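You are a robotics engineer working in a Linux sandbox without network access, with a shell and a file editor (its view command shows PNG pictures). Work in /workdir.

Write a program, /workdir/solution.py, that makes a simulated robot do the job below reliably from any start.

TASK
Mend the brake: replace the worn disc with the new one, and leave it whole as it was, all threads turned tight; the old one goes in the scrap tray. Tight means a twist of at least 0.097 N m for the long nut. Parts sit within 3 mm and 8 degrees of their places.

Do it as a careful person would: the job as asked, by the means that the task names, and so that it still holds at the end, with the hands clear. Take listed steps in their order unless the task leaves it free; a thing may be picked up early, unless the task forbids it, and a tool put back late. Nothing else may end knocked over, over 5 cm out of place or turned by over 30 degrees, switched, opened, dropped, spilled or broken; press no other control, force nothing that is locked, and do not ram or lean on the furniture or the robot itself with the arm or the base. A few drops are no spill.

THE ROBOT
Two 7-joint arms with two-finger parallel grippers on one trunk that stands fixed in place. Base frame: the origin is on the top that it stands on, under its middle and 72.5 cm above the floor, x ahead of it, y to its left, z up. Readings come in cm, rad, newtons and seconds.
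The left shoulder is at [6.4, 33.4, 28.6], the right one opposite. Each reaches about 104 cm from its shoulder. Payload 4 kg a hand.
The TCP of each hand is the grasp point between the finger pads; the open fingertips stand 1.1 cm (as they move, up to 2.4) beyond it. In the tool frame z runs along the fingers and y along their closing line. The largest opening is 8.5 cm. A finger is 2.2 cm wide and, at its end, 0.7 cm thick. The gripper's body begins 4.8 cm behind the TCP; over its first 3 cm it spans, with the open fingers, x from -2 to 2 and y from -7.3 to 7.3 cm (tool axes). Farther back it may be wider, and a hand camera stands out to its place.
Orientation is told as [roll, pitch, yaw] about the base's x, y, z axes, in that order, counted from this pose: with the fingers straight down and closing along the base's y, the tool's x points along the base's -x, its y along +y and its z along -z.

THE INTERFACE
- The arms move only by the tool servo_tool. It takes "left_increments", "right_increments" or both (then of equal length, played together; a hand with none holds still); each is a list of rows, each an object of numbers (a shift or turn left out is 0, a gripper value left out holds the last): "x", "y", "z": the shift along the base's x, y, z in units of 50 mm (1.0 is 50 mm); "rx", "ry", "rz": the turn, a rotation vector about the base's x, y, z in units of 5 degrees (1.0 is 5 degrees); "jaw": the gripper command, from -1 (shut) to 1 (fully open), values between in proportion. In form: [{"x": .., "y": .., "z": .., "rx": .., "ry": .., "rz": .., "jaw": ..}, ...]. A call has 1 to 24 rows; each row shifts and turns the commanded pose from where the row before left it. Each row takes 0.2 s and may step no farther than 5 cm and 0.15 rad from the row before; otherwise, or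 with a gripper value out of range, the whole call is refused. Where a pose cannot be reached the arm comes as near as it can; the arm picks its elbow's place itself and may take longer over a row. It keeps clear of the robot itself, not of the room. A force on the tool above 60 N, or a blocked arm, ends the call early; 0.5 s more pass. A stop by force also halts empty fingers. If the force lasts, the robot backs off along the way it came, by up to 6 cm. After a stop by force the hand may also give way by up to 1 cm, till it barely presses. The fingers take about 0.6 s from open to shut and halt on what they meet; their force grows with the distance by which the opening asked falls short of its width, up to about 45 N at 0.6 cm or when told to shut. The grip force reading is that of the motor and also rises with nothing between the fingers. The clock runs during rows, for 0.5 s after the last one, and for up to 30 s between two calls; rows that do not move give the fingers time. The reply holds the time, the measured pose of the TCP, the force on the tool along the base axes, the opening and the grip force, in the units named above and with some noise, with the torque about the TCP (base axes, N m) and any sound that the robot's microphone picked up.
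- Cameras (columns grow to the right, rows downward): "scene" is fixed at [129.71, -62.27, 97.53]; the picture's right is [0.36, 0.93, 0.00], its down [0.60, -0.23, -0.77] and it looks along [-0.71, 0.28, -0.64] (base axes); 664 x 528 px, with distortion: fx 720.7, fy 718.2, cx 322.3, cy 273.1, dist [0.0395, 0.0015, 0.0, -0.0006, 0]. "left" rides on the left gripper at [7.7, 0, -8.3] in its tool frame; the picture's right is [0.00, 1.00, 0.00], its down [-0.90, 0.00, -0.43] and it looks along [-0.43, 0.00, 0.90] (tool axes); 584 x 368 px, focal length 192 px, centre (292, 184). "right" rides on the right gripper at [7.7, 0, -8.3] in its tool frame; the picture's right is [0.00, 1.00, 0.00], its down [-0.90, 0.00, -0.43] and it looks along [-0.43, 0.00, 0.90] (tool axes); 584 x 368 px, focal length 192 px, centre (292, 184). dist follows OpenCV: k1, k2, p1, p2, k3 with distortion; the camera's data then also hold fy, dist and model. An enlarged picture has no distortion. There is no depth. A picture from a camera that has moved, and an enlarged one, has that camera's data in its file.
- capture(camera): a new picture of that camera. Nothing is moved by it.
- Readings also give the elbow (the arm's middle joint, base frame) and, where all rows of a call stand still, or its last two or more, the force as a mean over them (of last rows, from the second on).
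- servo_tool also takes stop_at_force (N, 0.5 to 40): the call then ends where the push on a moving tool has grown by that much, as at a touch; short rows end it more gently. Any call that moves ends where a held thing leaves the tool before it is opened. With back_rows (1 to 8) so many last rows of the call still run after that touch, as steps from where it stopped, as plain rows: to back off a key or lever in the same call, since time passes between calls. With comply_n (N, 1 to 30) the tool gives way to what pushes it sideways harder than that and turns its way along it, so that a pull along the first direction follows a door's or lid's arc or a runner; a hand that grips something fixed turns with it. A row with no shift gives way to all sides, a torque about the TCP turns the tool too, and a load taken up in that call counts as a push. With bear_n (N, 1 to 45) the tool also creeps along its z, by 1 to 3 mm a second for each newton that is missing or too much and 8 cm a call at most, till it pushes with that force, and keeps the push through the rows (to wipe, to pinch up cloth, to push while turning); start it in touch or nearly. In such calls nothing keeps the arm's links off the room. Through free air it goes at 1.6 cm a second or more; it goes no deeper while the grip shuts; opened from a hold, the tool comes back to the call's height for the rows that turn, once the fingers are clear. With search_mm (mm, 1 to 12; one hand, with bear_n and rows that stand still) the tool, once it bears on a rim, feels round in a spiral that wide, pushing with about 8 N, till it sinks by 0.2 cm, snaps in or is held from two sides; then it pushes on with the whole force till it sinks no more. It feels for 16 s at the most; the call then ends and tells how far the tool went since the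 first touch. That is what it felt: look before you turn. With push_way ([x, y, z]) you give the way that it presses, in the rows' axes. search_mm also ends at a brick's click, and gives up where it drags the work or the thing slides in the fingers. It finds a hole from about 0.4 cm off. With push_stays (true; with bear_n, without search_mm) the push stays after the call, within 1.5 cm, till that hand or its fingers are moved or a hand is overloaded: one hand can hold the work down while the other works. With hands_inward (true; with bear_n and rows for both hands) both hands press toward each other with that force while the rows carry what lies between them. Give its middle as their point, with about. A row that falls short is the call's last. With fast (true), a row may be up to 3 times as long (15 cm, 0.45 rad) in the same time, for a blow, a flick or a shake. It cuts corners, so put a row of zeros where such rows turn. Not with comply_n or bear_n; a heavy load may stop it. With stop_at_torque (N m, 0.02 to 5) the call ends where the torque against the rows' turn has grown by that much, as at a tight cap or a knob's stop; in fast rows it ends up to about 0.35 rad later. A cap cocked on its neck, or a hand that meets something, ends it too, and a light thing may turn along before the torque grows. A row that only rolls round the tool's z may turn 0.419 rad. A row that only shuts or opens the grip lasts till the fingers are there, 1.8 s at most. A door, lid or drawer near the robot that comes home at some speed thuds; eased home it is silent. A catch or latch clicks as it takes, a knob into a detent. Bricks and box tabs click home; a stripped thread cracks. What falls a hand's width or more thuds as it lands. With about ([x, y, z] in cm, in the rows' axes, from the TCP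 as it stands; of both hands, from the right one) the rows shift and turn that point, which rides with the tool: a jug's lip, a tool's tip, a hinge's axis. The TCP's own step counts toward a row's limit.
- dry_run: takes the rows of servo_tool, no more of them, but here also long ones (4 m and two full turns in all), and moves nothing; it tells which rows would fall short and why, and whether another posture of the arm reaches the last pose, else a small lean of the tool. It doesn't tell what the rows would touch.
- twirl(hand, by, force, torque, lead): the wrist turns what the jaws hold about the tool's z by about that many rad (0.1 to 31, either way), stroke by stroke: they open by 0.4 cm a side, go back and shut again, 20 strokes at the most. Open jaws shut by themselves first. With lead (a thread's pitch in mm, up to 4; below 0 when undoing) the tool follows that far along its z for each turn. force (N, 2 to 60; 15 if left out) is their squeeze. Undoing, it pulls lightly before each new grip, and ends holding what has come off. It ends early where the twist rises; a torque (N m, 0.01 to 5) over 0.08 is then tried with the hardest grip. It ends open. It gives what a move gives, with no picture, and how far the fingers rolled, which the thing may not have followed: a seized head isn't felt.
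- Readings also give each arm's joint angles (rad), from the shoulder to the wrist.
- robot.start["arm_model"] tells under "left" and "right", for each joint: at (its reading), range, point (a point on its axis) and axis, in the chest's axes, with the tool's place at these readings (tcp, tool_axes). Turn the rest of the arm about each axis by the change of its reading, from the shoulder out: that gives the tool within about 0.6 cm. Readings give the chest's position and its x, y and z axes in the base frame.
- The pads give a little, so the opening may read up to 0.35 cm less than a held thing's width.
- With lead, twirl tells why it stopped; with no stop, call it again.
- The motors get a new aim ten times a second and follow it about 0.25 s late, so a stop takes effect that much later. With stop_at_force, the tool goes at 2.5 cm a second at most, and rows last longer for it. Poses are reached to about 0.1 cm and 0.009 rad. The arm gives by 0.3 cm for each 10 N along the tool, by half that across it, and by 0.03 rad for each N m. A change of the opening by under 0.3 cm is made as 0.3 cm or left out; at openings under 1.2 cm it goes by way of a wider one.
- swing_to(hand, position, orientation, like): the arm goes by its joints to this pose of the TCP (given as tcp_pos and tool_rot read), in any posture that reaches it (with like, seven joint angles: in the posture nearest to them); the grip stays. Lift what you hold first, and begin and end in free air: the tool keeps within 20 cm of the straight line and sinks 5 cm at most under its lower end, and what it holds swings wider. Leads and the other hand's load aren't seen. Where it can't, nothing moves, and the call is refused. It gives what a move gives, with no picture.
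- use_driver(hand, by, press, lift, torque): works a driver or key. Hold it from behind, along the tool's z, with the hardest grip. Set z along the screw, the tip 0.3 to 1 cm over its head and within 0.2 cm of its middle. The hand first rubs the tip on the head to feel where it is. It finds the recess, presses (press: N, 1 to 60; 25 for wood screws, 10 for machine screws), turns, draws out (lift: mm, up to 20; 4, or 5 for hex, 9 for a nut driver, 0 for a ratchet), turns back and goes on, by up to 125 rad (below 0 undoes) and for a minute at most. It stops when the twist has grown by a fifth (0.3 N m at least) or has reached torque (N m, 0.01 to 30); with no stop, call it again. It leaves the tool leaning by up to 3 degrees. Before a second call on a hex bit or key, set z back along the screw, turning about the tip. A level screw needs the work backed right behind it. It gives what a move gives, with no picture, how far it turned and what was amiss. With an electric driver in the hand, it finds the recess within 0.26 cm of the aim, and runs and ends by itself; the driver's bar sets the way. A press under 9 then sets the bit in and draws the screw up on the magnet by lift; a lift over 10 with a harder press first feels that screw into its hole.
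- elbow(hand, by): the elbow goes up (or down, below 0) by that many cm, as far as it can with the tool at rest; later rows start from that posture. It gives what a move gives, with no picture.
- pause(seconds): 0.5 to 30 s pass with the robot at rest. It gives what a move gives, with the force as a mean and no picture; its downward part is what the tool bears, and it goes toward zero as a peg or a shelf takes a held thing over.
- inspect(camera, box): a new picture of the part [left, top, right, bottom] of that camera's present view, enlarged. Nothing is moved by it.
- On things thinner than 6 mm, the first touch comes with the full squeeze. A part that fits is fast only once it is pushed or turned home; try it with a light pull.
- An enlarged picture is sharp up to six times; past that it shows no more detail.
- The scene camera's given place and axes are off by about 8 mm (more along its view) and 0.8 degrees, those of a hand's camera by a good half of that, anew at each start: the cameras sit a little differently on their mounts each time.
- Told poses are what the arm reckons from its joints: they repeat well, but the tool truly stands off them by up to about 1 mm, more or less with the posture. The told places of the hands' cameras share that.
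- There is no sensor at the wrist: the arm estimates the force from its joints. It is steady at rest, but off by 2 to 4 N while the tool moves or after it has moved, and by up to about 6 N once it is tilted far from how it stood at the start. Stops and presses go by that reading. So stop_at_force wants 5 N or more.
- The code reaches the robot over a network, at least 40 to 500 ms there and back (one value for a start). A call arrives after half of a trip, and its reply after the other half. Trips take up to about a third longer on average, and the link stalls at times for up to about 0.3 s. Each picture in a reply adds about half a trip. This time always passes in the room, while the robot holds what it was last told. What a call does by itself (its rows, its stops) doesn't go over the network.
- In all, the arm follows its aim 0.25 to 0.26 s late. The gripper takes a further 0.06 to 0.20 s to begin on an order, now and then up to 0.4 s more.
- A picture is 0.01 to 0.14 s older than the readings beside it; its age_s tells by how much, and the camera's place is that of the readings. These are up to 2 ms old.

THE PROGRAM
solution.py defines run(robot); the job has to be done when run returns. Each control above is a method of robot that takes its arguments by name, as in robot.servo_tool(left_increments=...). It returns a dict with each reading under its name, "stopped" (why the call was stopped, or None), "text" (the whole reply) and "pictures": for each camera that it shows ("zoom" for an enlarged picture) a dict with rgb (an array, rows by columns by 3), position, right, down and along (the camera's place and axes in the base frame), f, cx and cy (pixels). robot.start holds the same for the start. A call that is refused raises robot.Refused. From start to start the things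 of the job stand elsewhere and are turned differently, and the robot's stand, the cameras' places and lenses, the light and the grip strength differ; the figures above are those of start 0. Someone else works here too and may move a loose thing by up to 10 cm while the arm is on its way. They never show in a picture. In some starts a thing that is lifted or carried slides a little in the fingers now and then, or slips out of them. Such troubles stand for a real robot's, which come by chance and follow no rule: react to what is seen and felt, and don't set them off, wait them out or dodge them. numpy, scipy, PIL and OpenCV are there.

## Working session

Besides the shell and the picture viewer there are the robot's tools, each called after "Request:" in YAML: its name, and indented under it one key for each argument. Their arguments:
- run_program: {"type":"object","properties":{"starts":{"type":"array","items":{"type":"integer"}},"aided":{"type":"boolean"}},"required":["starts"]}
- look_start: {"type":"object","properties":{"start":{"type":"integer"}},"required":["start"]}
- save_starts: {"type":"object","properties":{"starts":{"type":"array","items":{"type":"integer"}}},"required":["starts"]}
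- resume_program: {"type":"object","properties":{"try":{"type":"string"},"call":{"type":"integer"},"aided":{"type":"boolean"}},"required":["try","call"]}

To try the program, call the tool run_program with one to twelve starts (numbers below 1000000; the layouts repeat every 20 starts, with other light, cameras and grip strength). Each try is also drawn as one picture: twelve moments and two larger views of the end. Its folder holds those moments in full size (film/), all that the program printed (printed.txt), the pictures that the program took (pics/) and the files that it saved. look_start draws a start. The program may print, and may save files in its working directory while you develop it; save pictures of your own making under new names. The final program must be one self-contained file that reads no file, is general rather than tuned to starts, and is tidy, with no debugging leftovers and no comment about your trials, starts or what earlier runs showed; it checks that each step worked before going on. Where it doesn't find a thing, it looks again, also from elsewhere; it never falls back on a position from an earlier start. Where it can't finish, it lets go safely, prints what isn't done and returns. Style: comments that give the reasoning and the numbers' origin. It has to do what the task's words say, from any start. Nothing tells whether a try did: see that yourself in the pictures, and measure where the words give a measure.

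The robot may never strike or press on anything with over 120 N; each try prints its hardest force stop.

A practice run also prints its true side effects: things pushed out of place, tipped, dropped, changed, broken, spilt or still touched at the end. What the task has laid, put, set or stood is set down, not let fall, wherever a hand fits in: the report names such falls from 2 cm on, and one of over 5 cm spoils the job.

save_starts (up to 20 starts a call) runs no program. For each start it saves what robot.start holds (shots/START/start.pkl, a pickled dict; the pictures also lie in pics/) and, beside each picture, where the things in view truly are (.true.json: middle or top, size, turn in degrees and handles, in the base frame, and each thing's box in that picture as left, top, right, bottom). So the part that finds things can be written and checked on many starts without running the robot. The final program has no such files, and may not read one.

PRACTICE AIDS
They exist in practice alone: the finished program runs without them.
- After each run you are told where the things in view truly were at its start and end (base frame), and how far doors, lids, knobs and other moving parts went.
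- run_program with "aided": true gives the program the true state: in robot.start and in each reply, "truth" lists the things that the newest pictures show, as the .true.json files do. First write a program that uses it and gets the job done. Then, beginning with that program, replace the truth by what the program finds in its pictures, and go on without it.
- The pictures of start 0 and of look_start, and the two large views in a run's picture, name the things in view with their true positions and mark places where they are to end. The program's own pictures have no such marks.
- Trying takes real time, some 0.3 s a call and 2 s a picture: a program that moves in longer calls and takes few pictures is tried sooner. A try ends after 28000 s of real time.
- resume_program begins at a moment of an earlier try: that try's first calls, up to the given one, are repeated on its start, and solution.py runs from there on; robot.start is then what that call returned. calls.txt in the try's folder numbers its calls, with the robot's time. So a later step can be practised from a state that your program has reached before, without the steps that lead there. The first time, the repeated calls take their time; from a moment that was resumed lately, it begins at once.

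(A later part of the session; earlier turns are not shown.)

View /workdir/runs/015_start8/film.png

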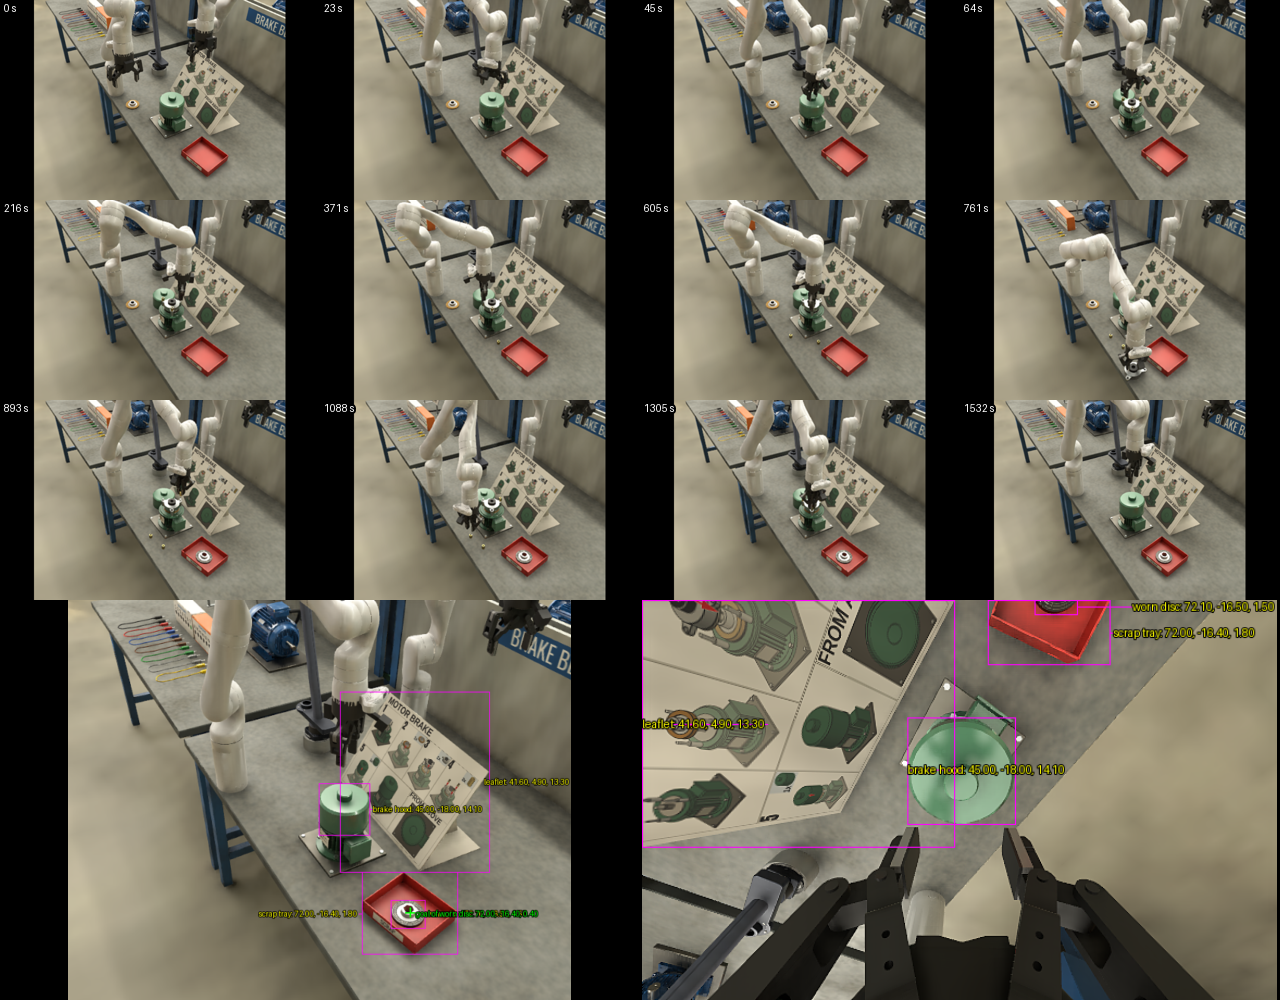

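```bash
cd /workdir; wc -l src/*.py; cat src/a_head.py src/b_parts.py
```

```text
   96 src/a_head.py
   81 src/b_parts.py
  296 src/c_vision.py
  202 src/d_arm.py
  249 src/e_bench.py
  385 src/f_job.py
 1309 total
"""Mend the motor brake: swap the worn disc for the new one and close the brake again.

The order follows the leaflet, first backwards and then forwards: hood, three long nuts,
magnet, disc. One arm does the work. Its hand camera is calibrated on the hood, and every
part is then found by fitting its known edges to enlarged pictures: before it is taken, in
the fingers, and once more after it is put in place.

Units are cm, rad, N and N m. A part's frame has its origin in the middle of its underside.
"""
import cv2
import numpy as np
from scipy import ndimage
from scipy.spatial.transform import Rotation

UP = np.array([0.0, 0.0, 1.0])
SIXTH = np.pi / 3


class Trouble(Exception):
    """A step could not be done; the text says why."""


class Slipped(Trouble):
    """The held part has left the fingers."""


# ---------------------------------------------------------------- poses

def wrap(angle, period=2 * np.pi):
    return (angle + period / 2) % period - period / 2


def flat(vector):
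    """Length of a vector's level part."""
    return float(np.hypot(vector[0], vector[1]))


def heading(angle):
    return np.array([np.cos(angle), np.sin(angle), 0.0])


def pose(position, yaw=0.0, pitch=0.0, roll=0.0):
    """A 4 x 4 pose. For a hand, the angles count from 'fingers down', as its readings do:
    the camera then lies toward -x of this frame, and the fingers close along its y."""
    matrix = np.eye(4)
    matrix[:3, :3] = Rotation.from_euler("xyz", [roll, pitch, yaw]).as_matrix()
    matrix[:3, 3] = position
    return matrix


def nudge(six):
    """The pose of a small shift and rotation vector."""
    matrix = np.eye(4)
    matrix[:3, :3] = Rotation.from_rotvec(six[3:]).as_matrix()
    matrix[:3, 3] = six[:3]
    return matrix


def shifted(matrix, by):
    return pose(by) @ matrix


def at_height(matrix, z):
    return shifted(matrix, UP * (z - matrix[2, 3]))


def carried(matrix, points):
    """Points of a frame, seen from outside it. A stack of poses gives a stack of results."""
    moved = np.asarray(points, float) @ np.swapaxes(matrix[..., :3, :3], -1, -2)
    return moved + (matrix[..., None, :3, 3] if matrix.ndim > 2 else matrix[:3, 3])


def turned(matrix, angle):
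    """A pose turned about its own z."""
    return matrix @ pose((0, 0, 0), angle)


def place_of(matrix):
    return matrix[..., :3, 3].copy()


def yaw_of(matrix):
    """Read from the y axis, which stays level when a hand pitches."""
    return float(np.arctan2(-matrix[0, 1], matrix[1, 1]))


def apart(first, second):
    """The distance and the angle between two poses."""
    rest = np.linalg.inv(first) @ second
    return np.linalg.norm(rest[:3, 3]), Rotation.from_matrix(rest[:3, :3]).magnitude()


def lean_of(matrix):
    return float(np.arccos(np.clip(matrix[2, 2], -1, 1)))


# ---------------------------------------------------------------- the parts
# Sizes were measured by fitting circles to calibrated pictures, to about 0.03 cm.

def circle(radius, z, count, x=0.0, y=0.0):
    """Edge points as rows of (place, tangent)."""
    turn = (np.arange(count) + 0.5) * 2 * np.pi / count
    cos, sin, zero = np.cos(turn), np.sin(turn), np.zeros(count)
    return np.c_[x + radius * cos, y + radius * sin, z + zero, -sin, cos, zero]


def polygon(corners, z, per_side):
    """Edge points on the sides of a level polygon, keeping off its corners."""
    corners = np.asarray(corners, float)
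    rows = []
    for start, end in zip(corners, np.roll(corners, -1, axis=0)):
        way = (end - start) / np.linalg.norm(end - start)
        rows += [[*(start + share * (end - start)), z, *way, 0.0]
                 for share in np.linspace(0.14, 0.86, per_side)]
    return np.array(rows)


def hexagon(across_flats, z, per_side):
    """With a corner on x and flats facing y, as the fingers hold it at the same yaw."""
    return polygon([heading(k * SIXTH)[:2] * across_flats / 3 ** 0.5 for k in range(6)],
                   z, per_side)


def rectangle(half_x, half_y, z, per_side):
    return polygon([(half_x, half_y), (-half_x, half_y), (-half_x, -half_y), (half_x, -half_y)],
                   z, per_side)


class Shape:
    """Edges to look for, the turn after which they repeat (0 if the shape is round), and
    the upright cylinders (radius, bottom, top) that the shape is made of."""

    def __init__(self, edges, period=0.0, body=(), radius=None):
        edges = np.vstack(edges)
        self.points, self.tangents = edges[:, :3], edges[:, 3:]
        self.period, self.body = period, body
        self.radius = radius or float(np.hypot(*self.points[:, :2].T).max())
        self.height = float(self.points[:, 2].max())


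class Part:
    """A loose thing. It is held by a boss of the given width, with the TCP grip_z above its
    underside: the fingertips, 2.3 to 2.4 cm beyond the TCP, then end just above the face
    that the boss stands on. pose is where it was last seen or put, seat its place on the
    motor."""

    def __init__(self, name, shape, colour=None, width=0.0, grip_z=0.0):
        self.name, self.shape, self.colour = name, shape, colour
        self.width, self.grip_z = width, grip_z
        self.pose = self.seat = None
        self.mounted = False


STUDS = [heading(np.pi / 2 + k * 2 * SIXTH) * 5.0 for k in range(3)]

HOOD = Shape([circle(1.7, 8.6, 24), circle(1.9, 8.4, 24), circle(5.75, 6.8, 56),
              circle(6.25, 6.25, 56)], body=[(6.25, 0, 6.25), (5.75, 6.25, 6.8), (1.85, 6.8, 8.55)])
MAGNET_BODY = [(3.8, 0, 2.45), (2.0, 2.45, 3.9)]
MAGNET_RINGS = [circle(2.0, 3.9, 32), circle(0.85, 3.9, 20), circle(3.8, 2.45, 48)]
MAGNET = Shape(MAGNET_RINGS + [circle(0.47, 2.0, 16, *stud[:2]) for stud in STUDS],
               2 * SIXTH, MAGNET_BODY, radius=5.9)
# With the nuts on, their bores show where the holes in the lugs are.
CLAMPED_MAGNET = Shape(MAGNET_RINGS + [circle(0.43, 4.0, 16, *stud[:2]) for stud in STUDS],
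                       2 * SIXTH, MAGNET_BODY)
DISC = Shape([circle(3.8, 0.78, 40), circle(2.6, 0.78, 36), circle(1.68, 2.1, 24),
              hexagon(2.06, 2.1, 8)], SIXTH, [(3.8, 0, 0.78), (1.68, 0.78, 2.1)])
NUT = Shape([circle(0.43, 2.0, 30), hexagon(1.24, 1.98, 7), hexagon(1.27, 0.02, 7)],
            SIXTH, [(0.63, 0, 1.98)], radius=0.75)
TRAY_HALVES = (8.0, 7.0)
TRAY = Shape([rectangle(*TRAY_HALVES, 3.5, 14), rectangle(7.6, 6.6, 3.5, 14)], np.pi)
PLATE = Shape([rectangle(8.5, 8.5, 0.6, 16)], np.pi / 2, [(6.4, 0.6, 16.5)])

# Heights over the bench, which is the base frame's z = 0: the parts' undersides on the motor.
HOOD_SEAT, DISC_SEAT, MAGNET_SEAT, NUT_SEAT = 9.7, 10.5, 11.35, 13.35
STUD_TOP, TRAY_FLOOR = 14.8, 0.4
```

```bash
cd /workdir; cat src/c_vision.py
```

```text
# ---------------------------------------------------------------- seeing

class View:
    """One picture. mount is the camera's error (shift and turn in its own axes). hand and
    opening tell where the fingers stood, and screens lists shapes and their poses, so that
    edges behind these are left out."""

    def __init__(self, picture, mount=None, hand=None, opening=8.5):
        self.picture, self.rgb = picture, np.asarray(picture["rgb"])
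        self.hand, self.opening, self.screens = hand, opening, []
        self.told = np.eye(4)
        self.told[:3] = np.c_[picture["right"], picture["down"], picture["along"],
                              picture["position"]]
        self.remount(np.zeros(6) if mount is None else mount)
        self.slopes = {}

    def remount(self, mount):
        self.frame = self.told @ nudge(mount)
        self.eye = place_of(self.frame)

    def project(self, points):
        """Pixel indices (column, row) of points; far outside for those behind the camera."""
        local = (np.asarray(points, float) - self.eye) @ self.frame[:3, :3]
        plane = np.where(local[..., 2:] > 0.5,
                         local[..., :2] / np.maximum(local[..., 2:], 0.5), 9.0)
        picture = self.picture
        if "dist" in picture:
            # The tangential terms shift a point by under half a pixel and are left out.
            square = np.minimum((plane ** 2).sum(-1, keepdims=True), 1.0)
            plane = plane * (1 + picture["dist"][0] * square + picture["dist"][1] * square ** 2)
        return (plane * [picture["f"], picture.get("fy", picture["f"])]
                + [picture["cx"] - 0.5, picture["cy"] - 0.5])

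    def ground(self, column, row, z):
        """The point at height z that a pixel shows (distortion left out)."""
        picture = self.picture
        ray = self.frame[:3, :3] @ [(column + 0.5 - picture["cx"]) / picture["f"],
                                    (row + 0.5 - picture["cy"]) / picture["f"], 1.0]
        return self.eye + ray * (z - self.eye[2]) / min(ray[2], -1e-3)

    def scale(self, point):
        """Pixels per cm at a point."""
        return self.picture["f"] / max(0.5, (point - self.eye) @ self.frame[:3, 2])

    def framed(self, pixels, margin=2):
        rows, columns = self.rgb.shape[:2]
        return ((pixels >= margin) & (pixels <= [columns - 1 - margin, rows - 1 - margin])).all(-1)

    def sample(self, image, pixels):
        rows, columns = image.shape[:2]
        return image[np.clip(np.rint(pixels[..., 1]), 0, rows - 1).astype(int),
                     np.clip(np.rint(pixels[..., 0]), 0, columns - 1).astype(int)]

    def slope(self, blur):
        """Colour gradients along columns and rows, and their noise level. The square root
        of the brightness evens out edges in shade and in glare."""
        if blur not in self.slopes:
            image = cv2.GaussianBlur(np.sqrt(self.rgb.astype(np.float32)), (0, 0), blur)
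            down, across = np.gradient(image, axis=(0, 1))
            noise = np.percentile(np.sqrt((across ** 2 + down ** 2).sum(2))[::3, ::3], 35)
            self.slopes[blur] = across, down, max(float(noise), 0.02 / blur)
        return self.slopes[blur]

    def behind_fingers(self, points):
        """Whether the line of sight to each point passes a finger or the gripper's body."""
        if self.hand is None:
            return np.zeros(np.shape(points)[:-1], bool)
        into_hand = np.linalg.inv(self.hand)
        local, eye = carried(into_hand, points), carried(into_hand, self.eye)
        hidden = np.zeros(local.shape[:-1], bool)
        tip = finger_reach(self.opening)
        # The fingers are 2.2 cm wide; test where the ray crosses planes through them.
        for x in np.linspace(-1.2, 1.2, 5):
            share = (x - eye[0]) / np.maximum(local[..., 0] - eye[0], 1e-6)
            crossing = eye + share[..., None] * (local - eye)
            side, above_tip = abs(crossing[..., 1]) - self.opening / 2, crossing[..., 2] + tip
            finger = (above_tip > -0.1) & (side > -0.08) & (side < 1.2 + 0.6 * above_tip)
            body = (above_tip > 3.7) & (abs(crossing[..., 1]) < 7.5)
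            hidden |= (share < 1) & (finger | body)
        return hidden

    def behind(self, points, shape, where):
        """Whether the line of sight to each point passes through a shape's body."""
        into_shape = np.linalg.inv(where)
        local = carried(into_shape, points)
        rays = carried(into_shape, self.eye) - local
        climb = np.where(abs(rays[..., 2:]) > 1e-6, rays[..., 2:], 1e-6)
        hidden = np.zeros(local.shape[:-1], bool)
        for radius, bottom, top in shape.body:
            # The body is shrunk a little, so that it doesn't hide its own edges.
            share = (np.linspace(bottom + 0.05, top - 0.05, 8) - local[..., 2:]) / climb
            off_axis = np.hypot(local[..., :1] + share * rays[..., :1],
                                local[..., 1:2] + share * rays[..., 1:2])
            hidden |= ((share > 0) & (share < 1) & (off_axis < radius - 0.05)).any(-1)
        return hidden

    def outline(self, shape, where):
        """A shape's edge points in the picture: pixels, normals, and which are in sight."""
        points = carried(where, shape.points)
        pixels = self.project(points)
        along = self.project(points + 0.01 * shape.tangents @ where[:3, :3].T) - pixels
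        normals = along[:, ::-1] * [1, -1] / (np.linalg.norm(along, axis=1)[:, None] + 1e-9)
        in_sight = self.framed(pixels) & ~self.behind_fingers(points)
        for screen in [(shape, where)] + self.screens:
            in_sight &= ~self.behind(points, *screen)
        return pixels, normals, in_sight

    def snap(self, shape, where, reach):
        """Look for each edge point's edge up to reach (cm) to either side of it.
        Gives the pixels found, the normals, which were found and which are in sight."""
        pixels, normals, in_sight = self.outline(shape, where)
        span = max(2.0, reach * self.scale(carried(where, UP * shape.height)))
        steps = np.linspace(-span, span, 41)
        probes = (pixels[:, None] + steps[:, None] * normals[:, None]).astype(np.float32)
        across, down, noise = self.slope(1.0)
        across, down = (cv2.remap(image, probes[..., 0], probes[..., 1], cv2.INTER_LINEAR)
                        for image in (across, down))
        strength = np.linalg.norm(across * normals[:, None, :1] + down * normals[:, None, 1:],
                                  axis=2)
        whole = np.sqrt((across ** 2 + down ** 2).sum(2))
        # An edge counts if it is a peak, well above the grain, and runs the expected way.
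        peak = np.zeros(strength.shape, bool)
        peak[:, 1:-1] = (strength[:, 1:-1] >= strength[:, :-2]) & (strength[:, 1:-1] > strength[:, 2:])
        peak &= (strength > 2.5 * noise) & (strength > 0.87 * whole)
        best = (peak * np.sqrt(strength) * np.exp(-(steps / span) ** 2)).argmax(1)
        index = np.arange(len(pixels))
        return probes[index, best], normals, peak[index, best] & in_sight, in_sight

    def tint(self, colour):
        """Mask of the red, green or yellow (brass, brake lining) pixels. Ratios are taken
        against the picture's greyer half, which cancels the camera's colour cast."""
        logs = np.log(cv2.GaussianBlur(self.rgb.astype(np.float32), (0, 0), 0.8) + 12)
        warm, cold = logs[..., 0] - logs[..., 1], logs[..., 2] - logs[..., 1]
        vivid = abs(warm) + abs(cold)
        grey = vivid <= np.median(vivid)
        warm, cold = warm - np.median(warm[grey]), cold - np.median(cold[grey])
        if colour == "red":
            return (warm > 0.35) & (cold > -0.4 * warm)
        if colour == "green":
            return (warm < -0.13) & (cold < -0.02)
        return (cold < -0.25) & (warm > -0.08) & (warm < -1.1 * cold)


def search(view, shape, guess, span, turn=0.0, count=1, axes=None):
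    """The likeliest poses of a shape within span (cm) and turn (rad) of a guess, best first.
    Poses are scored by how well the picture's edges run along the shape's. The shifts lie
    in the level plane, or along the two given axes."""
    axes = np.eye(3)[:2] if axes is None else axes
    scale = view.scale(carried(guess, UP * shape.height))
    step = max(span / 32, 1.5 / scale, 0.03)
    across, down, noise = view.slope(round(max(0.8, 0.6 * step * scale), 1))
    xx, yy, xy = (across ** 2).sum(2), (down ** 2).sum(2), (across * down).sum(2)
    field = np.dstack([xx - yy, 2 * xy]) / (xx + yy + (4 * noise) ** 2)[..., None]
    field[[0, -1]], field[:, [0, -1]] = 0, 0
    line = np.arange(-round(span / step), round(span / step) + 1) * step
    shifts = line[:, None, None] * axes[0] + line[None, :, None] * axes[1]
    turn = min(turn, shape.period / 2)
    turns = np.linspace(-turn, turn, 1 + 2 * int(np.ceil(turn / max(step / shape.radius, 0.04))))
    scores = []
    for angle in turns:
        where = turned(guess, angle)
        _, normals, in_sight = view.outline(shape, where)
        if in_sight.sum() < 0.4 * len(in_sight) or span > shape.radius:
            in_sight[:] = True
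        doubled = np.c_[normals[:, 0] ** 2 - normals[:, 1] ** 2, 2 * normals.prod(1)][in_sight]
        pixels = view.project(carried(where, shape.points[in_sight]) + shifts[:, :, None])
        scores.append((view.sample(field, pixels) * doubled).sum(-1).mean(-1))
    best_turn, score = np.argmax(scores, axis=0), np.max(scores, axis=0)
    window = 1 + 2 * max(1, int(0.3 * shape.radius / step))
    peaks = np.argwhere(score == ndimage.maximum_filter(score, window))
    peaks = sorted(map(tuple, peaks), key=lambda cell: -score[cell])[:count]
    return [shifted(turned(guess, turns[best_turn[cell]]), shifts[cell]) for cell in peaks]


def solve(misses, start, sigma):
    """Robust Gauss-Newton on misses (pixels). sigma is each unknown's prior spread around
    zero; an unknown with a spread of 0 stays as it is."""
    values, free = np.array(start, float), np.flatnonzero(sigma)
    sigma = np.asarray(sigma, float)[free]
    for width in (4.0, 2.0, 1.0, 1.0):
        miss = misses(values)
        slopes = np.array([(misses(values + 1e-4 * np.eye(len(values))[k]) - miss) / 1e-4
                           for k in free])
        weighted = slopes / (1 + (miss / width) ** 2)
        values[free] -= np.linalg.solve(weighted @ slopes.T + np.diag(sigma ** -2.0),
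                                        weighted @ miss + values[free] / sigma ** 2)
    return values


def edge_misses(view, shape, where, match):
    pixels, normals, found, _ = match
    return ((view.project(carried(where, shape.points)) - pixels) * normals).sum(1)[found]


def agreement(view, shape, where):
    """The share of a shape's visible edges that the picture shows within 0.04 cm or 1 px."""
    match = view.snap(shape, where, 0.08)
    near = max(1.0, 0.04 * view.scale(carried(where, UP * shape.height)))
    hits = (abs(edge_misses(view, shape, where, match)) < near).sum()
    return hits / max(match[3].sum(), 0.4 * len(shape.points))


LEVEL = (1, 1, 0, 0, 0, 0.3)            # a part at a known height: it shifts and turns
UPRIGHT = (1, 1, 1, 0, 0, 0.3)          # its height is unknown too
ANYHOW = (1, 1, 1, 0.2, 0.2, 0.3)       # it may also lean


def fit(views, shape, guess, sigma, reach=0.15, anchor=None):
    """Refine a pose on the edges in one or more views; gives it and its agreement. sigma
    is the spread of the shifts and turns in the anchor's frame: by default the shape's top."""
    sigma = np.array(sigma, float) * [1, 1, 1, 1, 1, shape.period > 0]
    anchor = guess @ pose(UP * shape.height) if anchor is None else anchor
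    back = np.linalg.inv(anchor) @ guess
    six = np.zeros(6)
    for share in (1.0, 0.7, 0.5, 0.35):
        matches = [view.snap(shape, anchor @ nudge(six) @ back, max(0.04, reach * share))
                   for view in views]
        six = solve(lambda values: np.concatenate(
            [edge_misses(view, shape, anchor @ nudge(values) @ back, match)
             for view, match in zip(views, matches)]), six, sigma)
    where = anchor @ nudge(six) @ back
    return where, float(np.mean([agreement(view, shape, where) for view in views]))


def locate(view, shape, guess, span, turn=np.pi, sigma=LEVEL, count=3, heights=(0.0,)):
    """Search and refine, starting from each of the heights (cm) over the guess. Gives the
    best pose and its agreement."""
    starts = [start for height in heights
              for start in search(view, shape, shifted(guess, UP * height), span, turn, count)]
    return max((fit([view], shape, start, sigma, max(0.1, span / 20)) for start in starts),
               key=lambda result: result[1])


def colour_spots(view, part):
    """Where patches of a part's colour and of about its size lie, taken as on the bench."""
    mask = cv2.morphologyEx(view.tint(part.colour).astype(np.uint8), cv2.MORPH_CLOSE, np.ones((3, 3)))
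    spots = []
    for contour in cv2.findContours(mask, cv2.RETR_EXTERNAL, cv2.CHAIN_APPROX_SIMPLE)[0]:
        rim = np.array([view.ground(*pixel, part.shape.height / 2)[:2] for pixel in contour[:, 0]])
        middle, radius = cv2.minEnclosingCircle(rim.astype(np.float32))
        if 0.5 * part.shape.radius < radius < 1.3 * part.shape.radius + 1.2:
            spots.append(np.array([*middle, 0.0]))
    return spots


def hood_candidates(views):
    """Places where a green cylinder of the motor's size would explain the pictures, best
    first. Pictures of the motor on the leaflet and green lockers fit one view at most."""
    xs, ys = np.meshgrid(np.arange(0.0, 95), np.arange(-70.0, 71), indexing="ij")
    feet = np.dstack([xs, ys, 0 * xs])
    body = np.array([heading(k * SIXTH) * 5.0 + UP * z for k in range(6) for z in (11, 15.5)])
    total = np.zeros(xs.shape)
    for view in views:
        green = cv2.blur(view.tint("green").astype(np.float32), (3, 3))

        def share(points):
            pixels = view.project(points)
            return (view.sample(green, pixels) * view.framed(pixels)).mean(-1)

        away = (feet - view.eye) * [1, 1, 0]
        away /= np.linalg.norm(away, axis=2, keepdims=True) + 1e-6
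        aside = np.cross(away, UP)
        around = [share(np.stack([feet + way * r + UP * 16.5 for r in (8.5, 10)], axis=2))
                  for way in (aside, -aside, away)]
        total += np.maximum(share(feet[:, :, None] + body) - 0.5 * np.sum(around, axis=0), 0)
    total = ndimage.gaussian_filter(total, 1.0)
    peaks = np.argwhere((total == ndimage.maximum_filter(total, 13)) & (total > 0.25))
    return [feet[cell] for cell in sorted(map(tuple, peaks), key=lambda cell: -total[cell])]


def calibrate(views, sightings):
    """The camera's mounting error and the hood's true place, from the hood as each view
    alone shows it. Turning the wrist between the views tells the two apart."""
    matches = [view.snap(HOOD, where, 0.06) for view, where in zip(views, sightings)]
    middle = np.mean([place_of(where) for where in sightings], axis=0) * [1, 1, 0]

    def hood(values):
        return pose(middle + [*values[6:], HOOD_SEAT])

    def misses(values):
        for view in views:
            view.remount(values[:6])
        return np.concatenate([edge_misses(view, HOOD, hood(values), match)
                               for view, match in zip(views, matches)])

    # Spreads from the robot's data: some 0.5 cm (more along the view) and 0.5 degrees.
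    # They are scaled down fivefold since neighbouring edge points do not err independently.
    sigma = np.array([0.5, 0.5, 1.0, 0.009, 0.009, 0.009, 5, 5]) / 5
    values = np.zeros(8)
    for reach in (0.12, 0.07, 0.05):
        values = solve(misses, solve(lambda v: misses(v) / 5, values, sigma * 5), sigma)
        misses(values)
        matches = [view.snap(HOOD, hood(values), reach) for view in views]
    return values[:6], hood(values), min(agreement(view, HOOD, hood(values)) for view in views)
```

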